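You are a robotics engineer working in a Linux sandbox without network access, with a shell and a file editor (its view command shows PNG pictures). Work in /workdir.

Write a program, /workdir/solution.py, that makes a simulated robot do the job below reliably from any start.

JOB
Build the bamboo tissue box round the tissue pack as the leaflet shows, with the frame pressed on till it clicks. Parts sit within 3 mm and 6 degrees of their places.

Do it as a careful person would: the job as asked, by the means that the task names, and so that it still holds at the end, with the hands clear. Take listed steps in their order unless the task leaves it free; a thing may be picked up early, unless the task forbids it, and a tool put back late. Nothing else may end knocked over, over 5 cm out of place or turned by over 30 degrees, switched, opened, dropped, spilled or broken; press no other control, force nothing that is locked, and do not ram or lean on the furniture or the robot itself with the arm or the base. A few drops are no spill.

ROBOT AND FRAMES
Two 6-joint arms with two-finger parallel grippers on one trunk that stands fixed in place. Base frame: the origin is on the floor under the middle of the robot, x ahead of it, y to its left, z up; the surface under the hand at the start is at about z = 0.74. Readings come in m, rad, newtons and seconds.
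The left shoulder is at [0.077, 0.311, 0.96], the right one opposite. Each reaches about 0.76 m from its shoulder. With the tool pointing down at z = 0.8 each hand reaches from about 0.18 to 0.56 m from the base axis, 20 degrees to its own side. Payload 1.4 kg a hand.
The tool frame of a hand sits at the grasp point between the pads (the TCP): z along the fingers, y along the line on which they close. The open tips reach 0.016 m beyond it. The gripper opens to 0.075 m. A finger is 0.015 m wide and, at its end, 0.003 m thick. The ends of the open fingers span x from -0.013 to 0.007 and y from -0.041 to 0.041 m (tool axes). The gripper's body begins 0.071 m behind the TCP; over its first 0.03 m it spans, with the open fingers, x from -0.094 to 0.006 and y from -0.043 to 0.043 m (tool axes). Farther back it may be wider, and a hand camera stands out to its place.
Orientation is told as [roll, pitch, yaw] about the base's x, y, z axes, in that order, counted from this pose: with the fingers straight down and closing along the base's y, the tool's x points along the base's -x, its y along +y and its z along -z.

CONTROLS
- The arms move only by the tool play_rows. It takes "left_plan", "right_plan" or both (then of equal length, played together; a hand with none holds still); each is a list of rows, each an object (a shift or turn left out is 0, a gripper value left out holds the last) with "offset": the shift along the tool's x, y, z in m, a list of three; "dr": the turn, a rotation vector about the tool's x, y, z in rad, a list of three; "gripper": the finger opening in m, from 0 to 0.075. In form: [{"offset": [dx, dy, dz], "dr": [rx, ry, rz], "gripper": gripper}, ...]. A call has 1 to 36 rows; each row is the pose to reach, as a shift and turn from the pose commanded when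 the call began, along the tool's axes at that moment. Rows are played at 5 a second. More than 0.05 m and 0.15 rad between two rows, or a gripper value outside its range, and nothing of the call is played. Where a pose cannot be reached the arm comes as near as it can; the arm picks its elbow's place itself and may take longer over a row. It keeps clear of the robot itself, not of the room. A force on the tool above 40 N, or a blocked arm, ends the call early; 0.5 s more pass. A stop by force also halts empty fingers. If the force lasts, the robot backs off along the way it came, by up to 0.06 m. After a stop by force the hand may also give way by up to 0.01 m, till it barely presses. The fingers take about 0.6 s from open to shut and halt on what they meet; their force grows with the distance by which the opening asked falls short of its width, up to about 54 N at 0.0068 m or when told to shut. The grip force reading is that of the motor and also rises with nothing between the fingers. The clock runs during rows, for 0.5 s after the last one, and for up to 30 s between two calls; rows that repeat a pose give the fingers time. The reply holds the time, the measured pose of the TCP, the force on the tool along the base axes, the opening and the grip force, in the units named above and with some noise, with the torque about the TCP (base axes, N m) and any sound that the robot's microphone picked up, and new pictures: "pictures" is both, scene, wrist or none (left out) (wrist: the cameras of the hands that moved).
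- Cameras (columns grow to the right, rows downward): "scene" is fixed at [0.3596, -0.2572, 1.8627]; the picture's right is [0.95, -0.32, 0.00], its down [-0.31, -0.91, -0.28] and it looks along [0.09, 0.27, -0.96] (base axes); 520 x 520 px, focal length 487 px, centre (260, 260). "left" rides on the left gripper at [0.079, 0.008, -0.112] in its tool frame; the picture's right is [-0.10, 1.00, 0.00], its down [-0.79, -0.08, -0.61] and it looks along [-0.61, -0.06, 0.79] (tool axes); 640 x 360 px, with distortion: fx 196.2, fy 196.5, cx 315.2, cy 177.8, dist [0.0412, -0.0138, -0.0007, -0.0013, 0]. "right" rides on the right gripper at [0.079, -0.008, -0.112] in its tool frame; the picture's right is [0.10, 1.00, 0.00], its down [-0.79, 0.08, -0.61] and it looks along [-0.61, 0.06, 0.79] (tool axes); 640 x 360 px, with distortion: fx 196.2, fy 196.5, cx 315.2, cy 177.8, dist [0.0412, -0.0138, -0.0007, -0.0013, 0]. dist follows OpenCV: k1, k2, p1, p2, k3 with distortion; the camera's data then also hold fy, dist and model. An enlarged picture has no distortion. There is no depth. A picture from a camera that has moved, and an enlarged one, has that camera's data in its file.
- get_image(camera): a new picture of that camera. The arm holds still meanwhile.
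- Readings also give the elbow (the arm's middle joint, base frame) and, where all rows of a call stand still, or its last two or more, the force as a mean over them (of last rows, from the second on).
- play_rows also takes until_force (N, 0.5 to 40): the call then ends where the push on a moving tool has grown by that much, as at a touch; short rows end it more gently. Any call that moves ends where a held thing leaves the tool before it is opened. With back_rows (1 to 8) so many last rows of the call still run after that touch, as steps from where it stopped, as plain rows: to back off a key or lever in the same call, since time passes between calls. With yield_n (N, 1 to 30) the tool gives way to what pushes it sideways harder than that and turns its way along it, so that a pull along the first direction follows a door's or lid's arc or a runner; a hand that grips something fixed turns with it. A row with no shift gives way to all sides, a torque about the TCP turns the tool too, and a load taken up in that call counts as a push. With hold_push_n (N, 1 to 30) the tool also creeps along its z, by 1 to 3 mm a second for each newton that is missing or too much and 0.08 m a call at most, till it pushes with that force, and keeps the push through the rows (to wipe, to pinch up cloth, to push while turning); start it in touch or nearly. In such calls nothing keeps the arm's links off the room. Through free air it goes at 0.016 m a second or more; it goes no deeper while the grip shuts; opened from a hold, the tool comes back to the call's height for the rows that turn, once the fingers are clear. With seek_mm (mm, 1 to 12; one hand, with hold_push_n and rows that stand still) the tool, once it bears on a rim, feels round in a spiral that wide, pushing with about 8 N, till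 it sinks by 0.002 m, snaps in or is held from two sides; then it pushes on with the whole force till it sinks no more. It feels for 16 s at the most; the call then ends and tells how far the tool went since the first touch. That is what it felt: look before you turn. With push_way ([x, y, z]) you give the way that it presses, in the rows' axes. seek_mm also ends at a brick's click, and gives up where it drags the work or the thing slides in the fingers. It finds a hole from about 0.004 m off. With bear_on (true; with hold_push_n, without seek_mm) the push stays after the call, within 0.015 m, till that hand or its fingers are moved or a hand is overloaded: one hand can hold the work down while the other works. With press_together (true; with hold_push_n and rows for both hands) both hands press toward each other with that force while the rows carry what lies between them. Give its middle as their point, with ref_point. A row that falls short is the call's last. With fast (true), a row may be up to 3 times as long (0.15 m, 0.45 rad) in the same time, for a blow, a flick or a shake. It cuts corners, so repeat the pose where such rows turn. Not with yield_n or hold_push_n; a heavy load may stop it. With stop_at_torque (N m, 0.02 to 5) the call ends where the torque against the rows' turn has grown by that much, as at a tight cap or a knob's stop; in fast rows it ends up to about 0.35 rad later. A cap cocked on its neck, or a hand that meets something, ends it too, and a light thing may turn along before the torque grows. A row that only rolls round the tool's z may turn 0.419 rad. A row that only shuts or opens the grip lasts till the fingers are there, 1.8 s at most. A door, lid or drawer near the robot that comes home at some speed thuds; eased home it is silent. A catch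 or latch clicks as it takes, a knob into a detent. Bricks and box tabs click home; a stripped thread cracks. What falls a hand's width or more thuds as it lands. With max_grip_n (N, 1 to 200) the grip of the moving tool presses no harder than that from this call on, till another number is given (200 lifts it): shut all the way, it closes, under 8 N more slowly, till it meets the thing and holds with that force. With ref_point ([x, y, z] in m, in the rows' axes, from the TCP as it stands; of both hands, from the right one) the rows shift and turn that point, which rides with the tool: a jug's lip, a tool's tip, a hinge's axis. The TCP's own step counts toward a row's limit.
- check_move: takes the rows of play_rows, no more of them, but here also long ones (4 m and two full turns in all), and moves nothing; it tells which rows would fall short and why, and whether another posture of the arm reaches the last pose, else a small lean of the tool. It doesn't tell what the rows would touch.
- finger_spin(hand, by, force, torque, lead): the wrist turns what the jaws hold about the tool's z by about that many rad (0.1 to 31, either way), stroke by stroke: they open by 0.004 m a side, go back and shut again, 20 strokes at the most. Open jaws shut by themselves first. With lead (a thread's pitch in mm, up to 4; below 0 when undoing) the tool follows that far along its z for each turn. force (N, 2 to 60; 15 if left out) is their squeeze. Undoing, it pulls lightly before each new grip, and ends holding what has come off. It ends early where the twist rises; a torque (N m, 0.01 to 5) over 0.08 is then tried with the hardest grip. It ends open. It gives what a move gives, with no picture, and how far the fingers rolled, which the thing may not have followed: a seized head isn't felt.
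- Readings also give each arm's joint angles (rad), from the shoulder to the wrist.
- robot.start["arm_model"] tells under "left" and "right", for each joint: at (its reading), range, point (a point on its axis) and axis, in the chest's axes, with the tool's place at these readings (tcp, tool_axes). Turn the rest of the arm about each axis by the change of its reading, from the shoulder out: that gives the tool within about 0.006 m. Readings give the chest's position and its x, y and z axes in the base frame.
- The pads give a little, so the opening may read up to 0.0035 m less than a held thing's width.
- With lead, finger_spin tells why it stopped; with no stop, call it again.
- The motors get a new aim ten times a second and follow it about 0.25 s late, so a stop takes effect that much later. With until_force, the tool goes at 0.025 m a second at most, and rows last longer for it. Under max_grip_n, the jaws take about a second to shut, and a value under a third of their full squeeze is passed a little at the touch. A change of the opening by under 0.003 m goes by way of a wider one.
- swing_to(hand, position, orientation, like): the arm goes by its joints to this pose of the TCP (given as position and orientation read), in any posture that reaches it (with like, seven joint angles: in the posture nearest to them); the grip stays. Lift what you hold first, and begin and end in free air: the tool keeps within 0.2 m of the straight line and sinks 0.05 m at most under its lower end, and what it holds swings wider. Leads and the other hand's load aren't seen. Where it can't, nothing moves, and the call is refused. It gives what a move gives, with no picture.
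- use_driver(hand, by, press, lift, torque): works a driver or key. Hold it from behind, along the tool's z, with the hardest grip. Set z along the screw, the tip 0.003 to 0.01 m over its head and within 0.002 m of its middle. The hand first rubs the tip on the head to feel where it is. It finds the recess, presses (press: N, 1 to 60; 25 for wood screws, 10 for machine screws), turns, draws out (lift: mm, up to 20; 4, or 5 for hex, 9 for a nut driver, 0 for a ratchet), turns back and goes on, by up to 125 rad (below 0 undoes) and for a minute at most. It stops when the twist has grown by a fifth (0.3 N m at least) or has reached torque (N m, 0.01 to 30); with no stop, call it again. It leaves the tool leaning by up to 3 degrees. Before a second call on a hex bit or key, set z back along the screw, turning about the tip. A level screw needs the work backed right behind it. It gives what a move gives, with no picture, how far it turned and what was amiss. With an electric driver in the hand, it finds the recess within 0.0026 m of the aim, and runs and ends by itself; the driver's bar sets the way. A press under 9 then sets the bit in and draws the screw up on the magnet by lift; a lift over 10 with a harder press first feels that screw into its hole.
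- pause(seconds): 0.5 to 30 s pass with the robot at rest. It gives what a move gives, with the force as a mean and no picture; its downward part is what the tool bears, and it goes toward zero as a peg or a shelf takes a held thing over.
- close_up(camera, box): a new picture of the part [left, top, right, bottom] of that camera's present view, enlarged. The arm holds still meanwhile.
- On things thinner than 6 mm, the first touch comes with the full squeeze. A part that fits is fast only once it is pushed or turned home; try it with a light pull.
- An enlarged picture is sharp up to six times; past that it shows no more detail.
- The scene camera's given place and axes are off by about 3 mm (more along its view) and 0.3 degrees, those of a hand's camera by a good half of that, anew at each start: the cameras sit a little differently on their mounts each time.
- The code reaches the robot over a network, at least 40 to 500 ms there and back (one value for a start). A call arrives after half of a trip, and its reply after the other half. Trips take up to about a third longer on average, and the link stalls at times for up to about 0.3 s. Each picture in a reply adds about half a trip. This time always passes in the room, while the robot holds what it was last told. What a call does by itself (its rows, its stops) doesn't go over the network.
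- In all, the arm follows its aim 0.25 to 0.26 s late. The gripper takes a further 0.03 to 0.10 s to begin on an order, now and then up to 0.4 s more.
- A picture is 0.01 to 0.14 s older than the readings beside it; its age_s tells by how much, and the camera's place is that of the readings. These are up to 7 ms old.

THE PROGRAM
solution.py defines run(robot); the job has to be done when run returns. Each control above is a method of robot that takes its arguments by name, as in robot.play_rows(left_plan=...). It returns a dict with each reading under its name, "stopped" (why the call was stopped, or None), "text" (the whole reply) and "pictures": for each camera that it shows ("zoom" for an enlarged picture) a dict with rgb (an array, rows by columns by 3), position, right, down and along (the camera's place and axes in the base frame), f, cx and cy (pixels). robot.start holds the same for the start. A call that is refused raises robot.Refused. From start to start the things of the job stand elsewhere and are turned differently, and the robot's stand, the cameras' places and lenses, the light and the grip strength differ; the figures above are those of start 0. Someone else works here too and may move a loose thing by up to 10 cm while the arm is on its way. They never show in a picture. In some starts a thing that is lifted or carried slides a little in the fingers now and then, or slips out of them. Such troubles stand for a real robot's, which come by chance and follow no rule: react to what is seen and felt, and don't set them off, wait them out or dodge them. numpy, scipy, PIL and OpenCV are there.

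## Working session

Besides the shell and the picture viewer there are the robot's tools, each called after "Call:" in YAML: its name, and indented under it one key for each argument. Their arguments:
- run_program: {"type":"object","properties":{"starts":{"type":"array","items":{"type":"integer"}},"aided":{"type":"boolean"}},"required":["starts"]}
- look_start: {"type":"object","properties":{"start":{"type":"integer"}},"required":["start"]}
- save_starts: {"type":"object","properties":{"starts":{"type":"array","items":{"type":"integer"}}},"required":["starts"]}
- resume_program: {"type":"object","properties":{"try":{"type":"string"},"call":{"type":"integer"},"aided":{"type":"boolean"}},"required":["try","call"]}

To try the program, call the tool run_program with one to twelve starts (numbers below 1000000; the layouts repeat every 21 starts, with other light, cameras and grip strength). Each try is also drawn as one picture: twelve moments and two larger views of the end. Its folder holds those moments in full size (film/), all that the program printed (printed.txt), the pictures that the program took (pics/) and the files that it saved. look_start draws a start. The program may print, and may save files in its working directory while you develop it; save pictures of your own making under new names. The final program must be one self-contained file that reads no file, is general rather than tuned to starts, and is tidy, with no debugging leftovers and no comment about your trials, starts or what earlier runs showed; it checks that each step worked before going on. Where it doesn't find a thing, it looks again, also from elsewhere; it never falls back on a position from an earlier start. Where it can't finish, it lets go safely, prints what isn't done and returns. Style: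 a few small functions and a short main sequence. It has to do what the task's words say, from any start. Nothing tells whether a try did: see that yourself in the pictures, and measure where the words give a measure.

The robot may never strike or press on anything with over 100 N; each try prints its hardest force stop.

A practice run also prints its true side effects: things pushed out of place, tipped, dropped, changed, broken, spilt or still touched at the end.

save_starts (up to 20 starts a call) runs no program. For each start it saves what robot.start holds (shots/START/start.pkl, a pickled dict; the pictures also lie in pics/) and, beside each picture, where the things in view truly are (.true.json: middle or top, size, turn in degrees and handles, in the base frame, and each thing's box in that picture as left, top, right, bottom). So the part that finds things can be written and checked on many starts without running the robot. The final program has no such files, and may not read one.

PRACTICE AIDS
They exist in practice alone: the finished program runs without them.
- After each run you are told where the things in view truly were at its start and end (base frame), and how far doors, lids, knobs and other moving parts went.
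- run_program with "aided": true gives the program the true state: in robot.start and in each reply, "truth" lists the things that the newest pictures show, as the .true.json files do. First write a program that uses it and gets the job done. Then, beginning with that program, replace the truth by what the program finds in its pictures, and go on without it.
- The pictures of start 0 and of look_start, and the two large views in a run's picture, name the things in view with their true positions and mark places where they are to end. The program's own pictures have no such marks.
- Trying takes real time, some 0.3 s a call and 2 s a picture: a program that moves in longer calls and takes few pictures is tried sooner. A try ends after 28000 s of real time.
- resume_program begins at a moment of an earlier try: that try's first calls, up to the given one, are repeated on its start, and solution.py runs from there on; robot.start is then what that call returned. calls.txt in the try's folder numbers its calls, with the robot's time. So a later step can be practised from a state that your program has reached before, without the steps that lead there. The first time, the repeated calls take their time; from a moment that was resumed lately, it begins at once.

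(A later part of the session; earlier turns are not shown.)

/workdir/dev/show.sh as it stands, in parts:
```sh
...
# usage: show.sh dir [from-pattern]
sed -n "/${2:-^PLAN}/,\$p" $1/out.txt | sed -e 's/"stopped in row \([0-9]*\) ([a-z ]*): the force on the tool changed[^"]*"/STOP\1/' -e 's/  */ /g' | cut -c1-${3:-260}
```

Call:
run_program:
  starts: [14,11]

```text
start 14: the program ran to its end; ended at 500 s after 212 calls; force stops 0; side effects: kit post1 is still touched; picture: runs/013_start14/film.png
truly, at the start (base frame, m): floor board middle [0.385, -0.03, 0.751], turned 101.0 degrees; grooved post middle [0.465, 0.427, 0.794], turned -90.0 degrees; grooved post middle [0.465, 0.372, 0.794], turned 0.0 degrees; grooved post middle [0.465, 0.317, 0.794], turned 0.0 degrees; grooved post middle [0.465, 0.262, 0.794], turned 90.0 degrees; short panel middle [0.537, -0.106, 0.783], turned -60.0 degrees; short panel middle [0.574, -0.085, 0.783], turned -60.0 degrees; long panel middle [0.61, -0.064, 0.783], turned -60.0 degrees; long panel middle [0.647, -0.043, 0.783], turned -60.0 degrees; tissue pack middle [0.422, 0.159, 0.765], turned 140.0 degrees; press plate middle [0.546, 0.309, 0.745], turned 88.0 degrees; slotted lid middle [0.649, 0.379, 0.747], turned -88.0 degrees; box frame middle [0.549, -0.305, 0.746], turned 20.0 degrees; panel rack middle [0.592, -0.074, 0.75], turned -60.0 degrees; post stand middle [0.465, 0.345, 0.749], turned -90.0 degrees
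truly, at the end (base frame, m): floor board middle [0.298, -0.004, 0.751], turned -132.0 degrees; grooved post middle [0.465, 0.427, 0.794], turned -90.0 degrees; grooved post middle [0.292, -0.085, 0.808], turned -132.0 degrees; grooved post middle [0.465, 0.317, 0.794], turned 0.0 degrees; grooved post middle [0.465, 0.262, 0.794], turned 90.0 degrees; short panel middle [0.537, -0.106, 0.783], turned -60.0 degrees; short panel middle [0.574, -0.085, 0.783], turned -60.0 degrees; long panel middle [0.61, -0.064, 0.783], turned -60.0 degrees; long panel middle [0.647, -0.043, 0.783], turned -60.0 degrees; tissue pack middle [0.296, -0.007, 0.781], turned -132.0 degrees; press plate middle [0.546, 0.309, 0.745], turned 88.0 degrees; slotted lid middle [0.649, 0.379, 0.747], turned -88.0 degrees; box frame middle [0.549, -0.305, 0.746], turned 20.0 degrees; panel rack middle [0.592, -0.074, 0.75], turned -60.0 degrees

start 11: the program ran to its end; ended at 32 s after 13 calls; force stops 0; side effects: none; picture: runs/013_start11/film.png
truly, at the start (base frame, m): floor board middle [0.372, 0.042, 0.751], turned 107.0 degrees; grooved post middle [0.398, 0.44, 0.794], turned -95.0 degrees; grooved post middle [0.393, 0.385, 0.794], turned -5.0 degrees; grooved post middle [0.388, 0.33, 0.794], turned -5.0 degrees; grooved post middle [0.384, 0.275, 0.794], turned 85.0 degrees; short panel middle [0.501, -0.084, 0.783], turned -85.0 degrees; short panel middle [0.543, -0.08, 0.783], turned -85.0 degrees; long panel middle [0.584, -0.076, 0.783], turned -85.0 degrees; long panel middle [0.626, -0.073, 0.783], turned -85.0 degrees; tissue pack middle [0.527, 0.404, 0.765], turned -11.0 degrees; press plate middle [0.686, 0.436, 0.745], turned 125.0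 degrees; slotted lid middle [0.557, 0.188, 0.747], turned -13.0 degrees; box frame middle [0.607, -0.268, 0.746], turned -162.0 degrees; post stand middle [0.391, 0.357, 0.749], turned -95.0 degrees; panel rack middle [0.564, -0.078, 0.75], turned -85.0 degrees
truly, at the end (base frame, m): floor board middle [0.372, 0.042, 0.751], turned 107.0 degrees; grooved post middle [0.398, 0.44, 0.794], turned -95.0 degrees; grooved post middle [0.393, 0.385, 0.794], turned -5.0 degrees; grooved post middle [0.388, 0.33, 0.794], turned -5.0 degrees; grooved post middle [0.384, 0.275, 0.794], turned 85.0 degrees; short panel middle [0.501, -0.084, 0.783], turned -85.0 degrees; short panel middle [0.543, -0.08, 0.783], turned -85.0 degrees; long panel middle [0.584, -0.076, 0.783], turned -85.0 degrees; long panel middle [0.626, -0.073, 0.783], turned -85.0 degrees; tissue pack middle [0.527, 0.404, 0.765], turned -11.0 degrees; press plate middle [0.686, 0.436, 0.745], turned 125.0 degrees; slotted lid middle [0.557, 0.188, 0.747], turned -13.0 degrees; box frame middle [0.607, -0.268, 0.746], turned -162.0 degrees; post stand middle [0.391, 0.357, 0.749], turned -95.0 degrees
Traceback (most recent call last):
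  File "solution.py", line 1478, in run
    try: _run(Rec(robot))
         ~~~~^^^^^^^^^^^^
  File "solution.py", line 1419, in run
    B=Builder(robot); B.take_stock(); B.calibrate(); B.attempt(B.lay_board); board=B.board
                      ~~~~~~~~~~~~^^
  File "solution.py", line 1348, in take_stock
    raise Trouble("not found: " + ", ".join(missing))
<run_path>.Trouble: not found: stand
```

```bash
cd /workdir && for s in 14 11; do echo == $s; grep -E 'TRIAL|RESULT|SEATED|TROUBLE|Error|seek_mm' runs/013_start$s/out.txt | sed -e 's/  */ /g' | cut -c1-260; done
```

```text
== 14
SEATED pack True [-2.5 -0.4 -1.3 -0.5 -0.6 -0. ]
TRIAL 0 off [-0. -0. 0.] stopped True [-0.6 1. 8.4 0.1 0.1 0.3] [-1. 1.5 -0.1] grip [-1. -0.5 0.8 0.4 0.3 -0.1]
 #87 t205.5 play_ l n2 {'hold_push_n': 5, 'seek_mm': 7} [0.2863, -0.071, 0.8227] F [-1.4, 2.8, -0.1] gap 0.0193 57.8 ['the left tool went since the first touch: [-0.0003, 0.0003, -0.0085]', 'stopped in row 2 (left hand): it sank and bears again, or is held fro
RESULT seek7 [-1.5 0.8 -0.7 0.1 0.1 0.1] [-0.49 -0.01 3.47]
TRIAL 1 off [ 0.8 -0.2 0. ] stopped True [ 0.4 -0.3 9. 0. 0.2 0.1] [-0.6 1.4 0. ] grip [-1.1 -0.5 0.8 0.4 0.2 -0.1]
RESULT spiral [ 1.8 0.5 9.1 -0.2 -0.1 -0. ] [ 0.6 -3.8 4.4]
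RESULT spiral2 [ 0.8 0.3 9. -0. -0.3 -0.1] [-0.4 1.5 0.1]
TRIAL 2 off [0.9 1.1 0. ] stopped True [ 2. 1.4 9. -0. -0.3 0. ] [ 0.8 -1.2 0. ] grip [-1. -0.4 0.8 0.3 0.2 -0.1]
 #102 t244.2 play_ l n2 {'hold_push_n': 3, 'seek_mm': 5} [0.2914, -0.0706, 0.8232] F [-0.6, -0.2, 1.7] gap 0.0193 58.0 ['the left tool went since the first touch: [0.004, 0.002, -0.0095]', 'stopped in row 2 (left hand): it sank and bears again, or is held from
RESULT seek5 [ 7. 4.6 -0.5 -0.1 2.1 0.2] [-0.5 -0.23 4.17]
TRIAL 3 off [ 1.9 -0.6 0. ] stopped True [ 1.3 -0.9 9.5 -0. -0.1 -0. ] [-0.3 2.2 1. ] grip [-1.2 -0.3 0.8 0.2 0.1 -0.1]
 #109 t267.2 play_ l n2 {'hold_push_n': 5, 'seek_mm': 7} [0.2915, -0.0801, 0.8325] F [-0.9, 3.5, 4.1] gap 0.0193 58.3 ['the left tool went since the first touch: [0.003, -0.0045, 0.0001]']
RESULT seek7 [ 2.1 -7.2 8.6 2.3 0.3 0.4] [-0.95 0.07 6.32]
TRIAL 4 off [-0.5 1.3 0. ] stopped True [-0.8 1.6 8.3 0. 0.1 0.2] [ 0.1 -0.6 0.1] grip [-0.5 -0.2 0.8 0.1 0.6 -0.1]
RESULT spiral [ 0.3 1.8 5. -0.2 0.4 -0.1] [ 0.5 -3. 0. ]
RESULT spiral2 [-0.5 1.5 3.8 -0.1 0.5 -0.1] [ 0.7 -2.4 -0.1]
TRIAL 5 off [-1.8 0.9 0. ] stopped True [-2.2 0.9 7.6 -0. 0.1 -0. ] [-1.2 1.5 0. ] grip [-1. -0.1 0.8 0. 0.2 -0.1]
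 #124 t305.8 play_ l n2 {'hold_push_n': 3, 'seek_mm': 5} [0.2888, -0.0756, 0.8232] F [0.0, 1.7, 2.9] gap 0.0193 58.0 ['the left tool went since the first touch: [0.0017, -0.0027, 0.0004]']
RESULT seek5 [-1.8 -3. -0.4 2.1 0.9 0.4] [-1.02 0.13 4.29]
TRIAL 6 off [ 0. -0. 0.] stopped True [-0.2 -0.6 10.1 -0.1 0.1 -0.2] [-2. 3.3 0.8] grip [-1. -0.1 0.8 0. 0.2 -0.1]
 #131 t328.8 play_ l n2 {'hold_push_n': 5, 'seek_mm': 7} [0.2945, -0.0821, 0.8324] F [-1.2, 3.6, 3.8] gap 0.0193 57.9 ['the left tool went since the first touch: [0.0028, -0.0043, 0.0001]']
RESULT seek7 [ 0.8 -6.4 8.2 2.1 0.8 0.2] [-0.96 0.07 6.22]
TRIAL 7 off [-0.7 0.4 0. ] stopped True [-1. 1. 8.1 0. 0.2 -0.1] [ 0.1 -2.4 2.1] grip [-1.2 -0.2 0.8 0. 0.1 -0.1]
RESULT spiral [-0. 1.3 5.6 -0. 0.4 0.2] [ 0. -3.6 -0.5]
RESULT spiral2 [-1.9 0.4 4.3 -0.1 0.5 0. ] [ 0.3 -1.2 -0.8]
TRIAL 8 off [-1.3 -0.4 0. ] stopped True [ 0.1 0.5 8.7 0.2 -0.3 -0.2] [-1.1 1.2 0.1] grip [-0.6 -0.1 0.8 -0. 0.5 -0.1]
 #146 t366.4 play_ l n2 {'hold_push_n': 3, 'seek_mm': 5} [0.2912, -0.0713, 0.8224] F [0.5, -0.6, 2.0] gap 0.0193 58.2 ['the left tool went since the first touch: [-0.0003, 0.0068, -0.0095]', 'stopped in row 2 (left hand): it sank and bears again, or is held fr
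RESULT seek5 [ 0.2 7.8 -0.9 -2.5 -1. -0.3] [ 0.13 -0.75 4.18]
TRIAL 9 off [2. 0.3 0. ] stopped True [ 1.1 0.4 9.5 -0.2 0.1 0. ] [-0.5 -0.1 0.5] grip [-0.9 -0.1 0.8 -0. 0.2 -0.1]
 #153 t389.6 play_ l n2 {'hold_push_n': 5, 'seek_mm': 7} [0.2935, -0.0823, 0.8322] F [-2.9, 4.5, 4.3] gap 0.0193 57.7 ['the left tool went since the first touch: [0.0027, -0.0047, 0.0001]']
RESULT seek7 [ 1.1 -6.1 8.4 2.2 0.3 0.3] [-1.16 0.06 6.22]
TRIAL 10 off [ 0. -1.4 0. ] stopped True [ 0.3 -1.7 14.9 0. 0. 0. ] [-0.9 2.6 -1. ] grip [-1.1 -0.1 0.8 -0. 0.1 -0.1]
RESULT spiral [ 1.9 -0.1 10.4 0.2 0.1 0.1] [ 0.7 -2.3 -0.3]
RESULT spiral2 [ 1.1 0.4 9. 0.1 -0. 0.1] [-0.8 1.5 -0.9]
TRIAL 11 off [-1.9 -0.5 0. ] stopped True [-0.3 -0.6 10.4 0.2 -0.4 0. ] [-1.8 3.4 -0.4] grip [-1. -0. 0.8 -0. 0.2 -0.1]
 #168 t426.4 play_ l n2 {'hold_push_n': 3, 'seek_mm': 5} [0.2948, -0.0821, 0.8326] F [1.2, -1.4, 4.8] gap 0.0193 58.3 ['the left tool went since the first touch: [0.0033, -0.0047, 0.0]']
RESULT seek5 [ 0.9 -6.4 8.9 1.4 -0.1 0.1] [-0.49 -0.15 4.44]
TRIAL 12 off [-0. 0. 0.] stopped True [ 0.1 0.7 9.2 0.1 -0.1 -0.1] [-0.7 1.5 -0.5] grip [-1.1 -0.1 0.8 -0. 0.1 -0.1]
 #175 t449.4 play_ l n2 {'hold_push_n': 5, 'seek_mm': 7} [0.2953, -0.0797, 0.8322] F [-1.7, 3.2, 4.3] gap 0.0193 57.4 ['the left tool went since the first touch: [0.0024, -0.0033, 0.0001]']
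RESULT seek7 [ 0.7 -4.1 7.9 1.8 0.8 0.2] [-1.06 -0.28 6.3 ]
TRIAL 13 off [ 0.2 -0.8 0. ] stopped True [-0.3 -0.6 9.1 0. -0.2 0. ] [0. 0. 0.7] grip [-0.7 -0. 0.8 -0.1 0.4 -0.1]
RESULT spiral [ 2.2 0.2 8.6 -0.1 0.4 0.1] [-0.2 -3.9 4.6]
RESULT spiral2 [ 0.8 -0.4 9. -0.1 0.3 -0.1] [ 0.4 -0.6 1.5]
TRIAL 14 off [-0.5 1.3 0. ] stopped True [-0.7 1.6 8.5 -0.3 0.2 -0.1] [-1.4 2. 0.3] grip [-0.8 -0. 0.8 -0.1 0.3 -0.1]
 #190 t473.1 play_ l n2 {'hold_push_n': 3, 'seek_mm': 5} [0.2932, -0.0745, 0.8228] F [-0.2, 0.1, 0.1] gap 0.0193 58.1 ['the left tool went since the first touch: [-0.0003, 0.0, -0.0087]', 'stopped in row 2 (left hand): it sank and bears again, or is held from 
RESULT seek5 [-0.9 1.4 -0.6 -0.3 0.1 -0.2] [-0.03 -0.9 2.65]
TRIAL 15 off [-1.9 0.6 0. ] stopped True [-2.7 0.5 6.7 0.2 0.2 -0. ] [ 0.6 -0.9 -0.7] grip [-1.1 -0. 0.8 -0.1 0.1 -0.1]
TRIAL 16 off [0.9 1. 0. ] stopped True [ 0.1 0.2 9.7 -0.2 -0. 0. ] [-1.6 2.9 1.2] grip [-1.2 -0. 0.8 -0.1 0.1 -0.1]
RESULT spiral [ 2.4 1.6 9. -0.3 0.2 0.1] [-0.7 -3.2 7. ]
RESULT spiral2 [ 0.6 0.6 9.4 -0.3 -0.1 0. ] [-1.2 -0.3 0.8]
TRIAL 17 off [-1.6 1.1 0. ] stopped False [-1.6 1.3 4.5 -0. -0.1 -0.1] [ 0.7 -1. 1.5] grip [-0.7 -0. 0.8 -0.1 0.4 -0.1]
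== 11
```

```bash
cd /workdir && wc -l src/*.py dev/*.py && cat src/a_kin.py src/b_shapes.py
```

```text
   114 src/a_kin.py
   204 src/b_shapes.py
   236 src/c_vision.py
   205 src/d_bench.py
   271 src/e_arm.py
   166 src/f_plan.py
   114 src/g_steps.py
   106 src/h_build.py
    37 dev/cal1.py
    35 dev/cal2.py
    18 dev/cal3.py
    29 dev/cal4.py
     6 dev/cal5.py
    29 dev/cal6.py
    18 dev/col.py
    38 dev/dbg.py
    60 dev/dims.py
    29 dev/e1.py
    30 dev/e2.py
    22 dev/e3.py
    33 dev/e4.py
    11 dev/e5.py
    28 dev/e6.py
    16 dev/e7.py
    16 dev/e8.py
    26 dev/e9.py
    15 dev/fing.py
    13 dev/fing2.py
    23 dev/fing3.py
    53 dev/fing4.py
    19 dev/gripgeo.py
    29 dev/lib.py
    24 dev/reach.py
    28 dev/rec.py
    30 dev/rec2.py
     7 dev/t_arm.py
     7 dev/t_fit.py
    15 dev/t_kin.py
    31 dev/t_plan.py
    16 dev/t_surv.py
    10 dev/tab.py
  2217 total
import functools
import itertools
import math
from collections import namedtuple

import cv2
import numpy as np
from numpy.linalg import inv, norm
from scipy.spatial import ConvexHull
from scipy.spatial.transform import Rotation

# ---------------------------------------------------------------- poses

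X, Y, Z = np.eye(3)
DOWN = np.diag([-1.0, 1.0, -1.0])


def rot(vector):
    return cv2.Rodrigues(np.asarray(vector, float))[0]


def rotvec(matrix):
    return Rotation.from_matrix(matrix[:3, :3]).as_rotvec()


def pose(position=(0, 0, 0), matrix=np.eye(3)):
    out = np.eye(4)
    out[:3, :3], out[:3, 3] = matrix, position
    return out


def flat(x, y, z, yaw=0.0):
    return pose((x, y, z), rot(Z * yaw))


def apply(t, points):
    return np.asarray(points, float) @ t[:3, :3].T + t[:3, 3]


def shifted(t, vector):
    return pose(t[:3, 3] + vector, t[:3, :3])


def gap_between(t, other):
    """The shift and the turn, along the base's axes, that take the other pose to this one."""
    return np.r_[t[:3, 3] - other[:3, 3], rotvec(t[:3, :3] @ other[:3, :3].T)]


def nudged(t, twist):
    return pose(t[:3, 3] + twist[:3], rot(twist[3:]) @ t[:3, :3])


def between(start, end, pace, turn=0.12):
    """Evenly spaced poses after the start, up to the end."""
    twist = gap_between(end, start)
    count = max(1, math.ceil(norm(twist[:3]) / pace), math.ceil(norm(twist[3:]) / turn))
    return [nudged(start, twist * (k + 1) / count) for k in range(count)]


def yaw_of(t):
    return math.atan2(t[1, 0], t[0, 0])


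def wrap(angle, period=2 * math.pi):
    return (angle + period / 2) % period - period / 2


# ---------------------------------------------------------------- arm kinematics

SIDE = {"left": 1.0, "right": -1.0}
SHOULDER = {hand: np.array([0.06, 0.3 * side, 0.96]) for hand, side in SIDE.items()}
UPPER, FORE, FORE_BEND = 0.264, math.hypot(0.245, 0.06), math.atan2(0.06, 0.245)
WRIST, HAND, HAND_OFFSET = 0.074, 0.1663, 0.044
Q_LOW = np.array([-2.583, -1.536, 0.035, -1.536, 0.035, -2.059])
Q_HIGH = np.array([3.019, 2.059, 3.054, 1.536, 3.107, 2.059])


def chain(hand, q):
    """Tool pose, and a point and the axis of each of the six joints."""
    s = SIDE[hand]
    point, frame, points, axes = SHOULDER[hand], np.eye(3), [], []
    steps = ((-s * Z, 0, (0.02, 0, 0)), (Y, 0, (0, 0, UPPER)), (Y, 1, (0.245, 0, 0.06)),
             (Y, 1, (0, 0, -WRIST)), (s * X, 1, (0, 0, 0)), (s * Z, 0, (-HAND_OFFSET, 0, -HAND)))
    for angle, (axis, square, link) in zip(q, steps):
        points.append(point)
        axes.append(frame @ axis)
        frame = frame @ rot(axis * (angle - square * math.pi / 2))
        point = point + frame @ link
    return pose(point, frame @ DOWN), np.array(points), np.array(axes)


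def forward(hand, q):
    return chain(hand, q)[0]


def inverse(hand, tool):
    """Joint angles for a tool pose, and by how much the arm is then short of its full stretch."""
    s = SIDE[hand]
    wrist = tool[:3, 3] - HAND_OFFSET * tool[:3, 0] - HAND * tool[:3, 2] - SHOULDER[hand]
    heading = math.atan2(wrist[1], wrist[0])
    c, n = math.cos(heading), math.sin(heading)
    local = np.array([[c, n, 0], [-n, c, 0], [0, 0, 1]]) @ tool[:3, :3]
    pitch = math.atan2(-local[0, 2], -local[2, 2])
    lean = math.asin(min(1.0, max(-1.0, local[1, 2])))
    roll = yaw_of(rot(-X * lean) @ rot(-Y * pitch) @ local @ DOWN)
    out = math.hypot(wrist[0], wrist[1]) - 0.02 + WRIST * math.sin(pitch)
    up = wrist[2] + WRIST * math.cos(pitch)
    span = math.hypot(out, up)
    cosine = (span ** 2 - UPPER ** 2 - FORE ** 2) / (2 * UPPER * FORE)
    bend = math.acos(min(1.0, max(-1.0, cosine)))
    q2 = math.atan2(out, up) - math.atan2(FORE * math.sin(bend), UPPER + FORE * math.cos(bend))
    q3 = bend + FORE_BEND
    q = np.array([-s * heading, q2, q3, wrap(pitch - q2 - q3 + math.pi), s * lean + math.pi / 2, s * roll])
    return q, UPPER + FORE - span


# ---------------------------------------------------------------- shapes of the kit (drawn in mm)

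TABLE = 0.74
GREEN, WOOD, WHITE, GREY, BEYOND = range(5)


def rectangle(length, width, x=0.0, y=0.0):
    return np.array([(1, -1), (1, 1), (-1, 1), (-1, -1)]) * (length / 2, width / 2) + (x, y)


def oval(length, width, x=0.0, y=0.0, sides=24):
    angles = np.arange(sides) * 2 * math.pi / sides
    return np.c_[np.cos(angles) * length / 2 + x, np.sin(angles) * width / 2 + y]


class Shape:
    """Points along the edges of a part, for finding it, and convex solids, for what it hides or hits."""

    def __init__(self, colour=WOOD):
        self.colour, self.solids, self.corners = colour, [], []
        self.edges = np.zeros((0, 14))

    def edge(self, start, end, face, other, smooth=False):
        start, end = np.array(start) / 1000, np.array(end) / 1000
        length = norm(end - start)
        count = max(1, round(length / (0.002 if length < 0.03 else 0.004)))
        points = start + np.outer((np.arange(count) + 0.5) / count, end - start)
        rest = np.r_[(end - start) / length, face, other, length / count, smooth]
        self.edges = np.vstack([self.edges, np.c_[points, np.tile(rest, (count, 1))]])
        return self

    def prism(self, outline, low, high, hole=False, top=True, foot=True, upright=True):
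        after = np.roll(outline, -1, axis=0)
        along = after - outline
        normals = np.c_[along[:, 1], -along[:, 0], np.zeros(len(along))] / norm(along, axis=1)[:, None]
        normals = -normals if hole else normals
        for a, b, normal, before in zip(outline, after, normals, np.roll(normals, 1, axis=0)):
            if top:
                self.edge((*a, high), (*b, high), normal, Z)
            if foot:
                self.edge((*a, low), (*b, low), normal, normal if hole else -Z)
            if upright and not hole:
                self.edge((*a, low), (*a, high), normal, before, smooth=normal @ before > 0.8)
        return self

    def hull(self, points):
        points = np.array(points) / 1000
        self.solids.append(np.unique(ConvexHull(points).equations.round(6), axis=0))
        self.corners.append(points)
        return self

    def solid(self, outline, low, high):
        return self.hull([(*p, z) for p in outline for z in (low, high)])

    def block(self, outline, low, high, **edges):
        return self.prism(outline, low, high, **edges).solid(outline, low, high)

    def ring(self, outer, inner, low, high):
        """Solids round an opening, both outlines having the same number of corners."""
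        for k in range(len(outer)):
            self.solid([outer[k - 1], outer[k], inner[k], inner[k - 1]], low, high)
        return self


CORNERS = np.array([(-64, -49), (64, -49), (64, 49), (-64, 49)])
STAND_PLACES, RACK_PLACES = (-82.5, -27.5, 27.5, 82.5), (-63, -21, 21, 63)


def make_board():
    shape = Shape().block(rectangle(150, 120), 0, 16)
    for x, y in CORNERS:
        shape.prism(rectangle(10.7, 10.7, x, y), 6, 16, hole=True, foot=False)
    for y in (-33, 33):
        shape.block(rectangle(70, 6, 0, y), 16, 22, foot=False)
    return shape


def make_post():
    """Origin under the shoulder; the grooves face +x and +y."""
    outline = np.array([(-10, -10), (10, -10), (10, -2.7), (3.5, -2.7), (3.5, 2.7), (10, 2.7), (10, 10), (2.7, 10),
                        (2.7, 3.5), (-2.7, 3.5), (-2.7, 10), (-10, 10)])
    shape = Shape().prism(outline, 0, 75, foot=False, upright=False).block(rectangle(20, 20), 0, 75, top=False)
    for side in (-2.7, 2.7):
        shape.edge((10, side, 0), (10, side, 75), X, X).edge((side, 10, 0), (side, 10, 75), Y, Y)
    shape.block(rectangle(10, 10), -10, 0, top=False)
    return shape.prism(oval(8, 8, sides=12), 75, 81, foot=False, top=False).solid(oval(8, 8, sides=6), 75, 83)


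def make_stand():
    shape = Shape().block(rectangle(220, 50), 0, 18)
    for x in STAND_PLACES:
        shape.prism(rectangle(10.6, 10.6, x), 8, 18, hole=True, foot=False)
    return shape


def make_rack():
    shape = Shape().block(rectangle(132, 160), 0, 20)
    for y in RACK_PLACES:
        shape.prism(rectangle(122, 5.6, 0, y), 6, 20, hole=True, foot=False)
    return shape


def make_slotted(length, width, low, high, slot):
    shape = Shape().prism(rectangle(length, width), low, high).prism(oval(*slot), 0, high, hole=True)
    outer = np.array([(1, 0), (1, 1), (0, 1), (-1, 1), (-1, 0), (-1, -1), (0, -1), (1, -1)]) * (length / 2, width / 2)
    return shape.ring(outer, oval(*slot, sides=8) * 1.05, low, high)


def make_pack():
    """It is rounded and green along its foot, so only its white silhouette and the oval on top are looked for."""
    def rounded(length, width):
        return np.array([corner - np.sign(corner) * cut for k, corner in enumerate(rectangle(length, width))
                         for cut in ((2, 0), (0, 2))[::(-1) ** k]])
    shape, waist, top = Shape(WHITE), rounded(104, 58), rounded(100, 54)
    along = np.roll(waist, -1, axis=0) - waist
    normals = np.c_[along[:, 1], -along[:, 0], np.zeros(8)] / norm(along, axis=1)[:, None]
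    for k in range(8):
        (a, b), (c, d), normal = waist[[k - 1, k]], top[[k - 1, k]], normals[k - 1]
        shape.edge((*c, 50), (*d, 50), Z, normal + Z, True).edge((*a, 48), (*b, 48), normal, normal + Z, True)
        shape.edge((*b, 2), (*b, 48), normal, normals[k], True)
        if abs(normal[0]) > 0.9:
            shape.edge((*a, 2), (*b, 2), normal, -Z, True)
    shape.prism(oval(62.4, 20.9), 50, 50, hole=True, foot=False)
    return shape.hull([(*p, z) for outline, z in ((top, 0), (waist, 2), (waist, 48), (top, 50)) for p in outline])


def make_frame():
    outer, inner = rectangle(150, 120), rectangle(108, 78)
    shape = Shape().prism(outer, 0, 12).prism(inner, 0, 12, hole=True).ring(outer, inner, 0, 12)
    for x, y in CORNERS:
        shape.prism(oval(9.7, 9.7, x, y, 12), 0, 12, hole=True, foot=False)
    return shape


SHAPES = {
    "board": make_board(), "post": make_post(), "stand": make_stand(), "rack": make_rack(), "frame": make_frame(),
    "short": Shape().block(rectangle(87, 4), 0, 74), "long": Shape().block(rectangle(117, 4), 0, 74),
    "pack": make_pack(),
    "plate": make_slotted(100, 56, 0, 10, (64, 28)), "lid": make_slotted(122, 92, 8, 14, (64, 28)),
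}


TIP = 0.0156
FINGER = ((14.2, -5, 2.8), (-4, -20.6, 6), (-12, -31, 9), (-36, -62, 21), (-47, -96, 25), (-75, -96, 25))


def make_finger(side):
    """From the finger's sections: how far along the tool, where its back edge lies, and how thick it is."""
    shape = Shape(GREY)
    for pair in zip(FINGER, FINGER[1:]):
        shape.hull([(x, side * y, z) for z, back, thick in pair for x in (6.5, back) for y in (0, thick)])
    (tip, back, thick), (root, wide, thicker) = FINGER[:2]
    rim = np.array([(wide, 0, root), (back, 0, tip), (6.5, 0, tip), (6.5, thick, tip), (6.5, thicker, root)]) * (1, side, 1)
    for start, end in zip(rim, rim[1:]):
        shape.edge(start, end, X, -Z)
    return shape


FINGERS = {side: make_finger(side) for side in (-1, 1)}
PALM = Shape(GREY).solid(rectangle(104, 88, -44), -88, -56).solid(oval(60, 60, -44, sides=8), -200, -88)


class Body:
    """A part at a pose; its base is the part that it stands in or on."""

    def __init__(self, kind, at, base=None, shape=None):
        self.kind, self.pose, self.base, self.shape = kind, at, base, shape or SHAPES[kind]

    def solids(self):
        return [apply(self.pose, corners) for corners in self.shape.corners]

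    def points(self):
        return np.vstack(self.solids())


def gripper(tool, gap):
    fingers = [Body("finger", tool @ pose(Y * side * gap / 2), shape=FINGERS[side]) for side in (-1, 1)]
    return fingers + [Body("palm", tool, shape=PALM)]


def lattice(low, high, spacing):
    """Points on the faces of a box."""
    axes = [np.linspace(a, b, math.ceil((b - a) / spacing) + 1) for a, b in zip(low, high)]
    points = np.array(list(itertools.product(*axes)))
    return points[((points == low) | (points == high)).any(axis=1)] / 1000


def make_blade():
    heights, backs, thicknesses = np.array(FINGER[::-1]).T
    levels = (TIP * 1000, 8, 2, -4, -10, -16, -23, -30, -36, -42, -47, -58)
    return np.vstack([lattice((np.interp(z, heights, backs), 0, z), (6.5, np.interp(z, heights, thicknesses), z), 8) for z in levels])


BLADE = make_blade()
HOUSING = np.vstack([lattice((-95, -43, -110), (7, 43, -68), 15), lattice((-74, -30, -190), (-14, 30, -125), 15),
                     lattice((-5, -10, -128), (74, 10, -116), 15), lattice((74, -20, -132), (98, 20, -108), 15)])
LINK = 0.04 * np.array([(0, 0, -1)] + [(0.8 * math.cos(a), 0.8 * math.sin(a), -0.6) for a in np.arange(8) * math.pi / 4])


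def blades(gap):
    """Points on the two fingers, in the tool's frame."""
    return np.vstack([(BLADE + Y * gap / 2) * (1, side, 1) for side in (-1, 1)])
```

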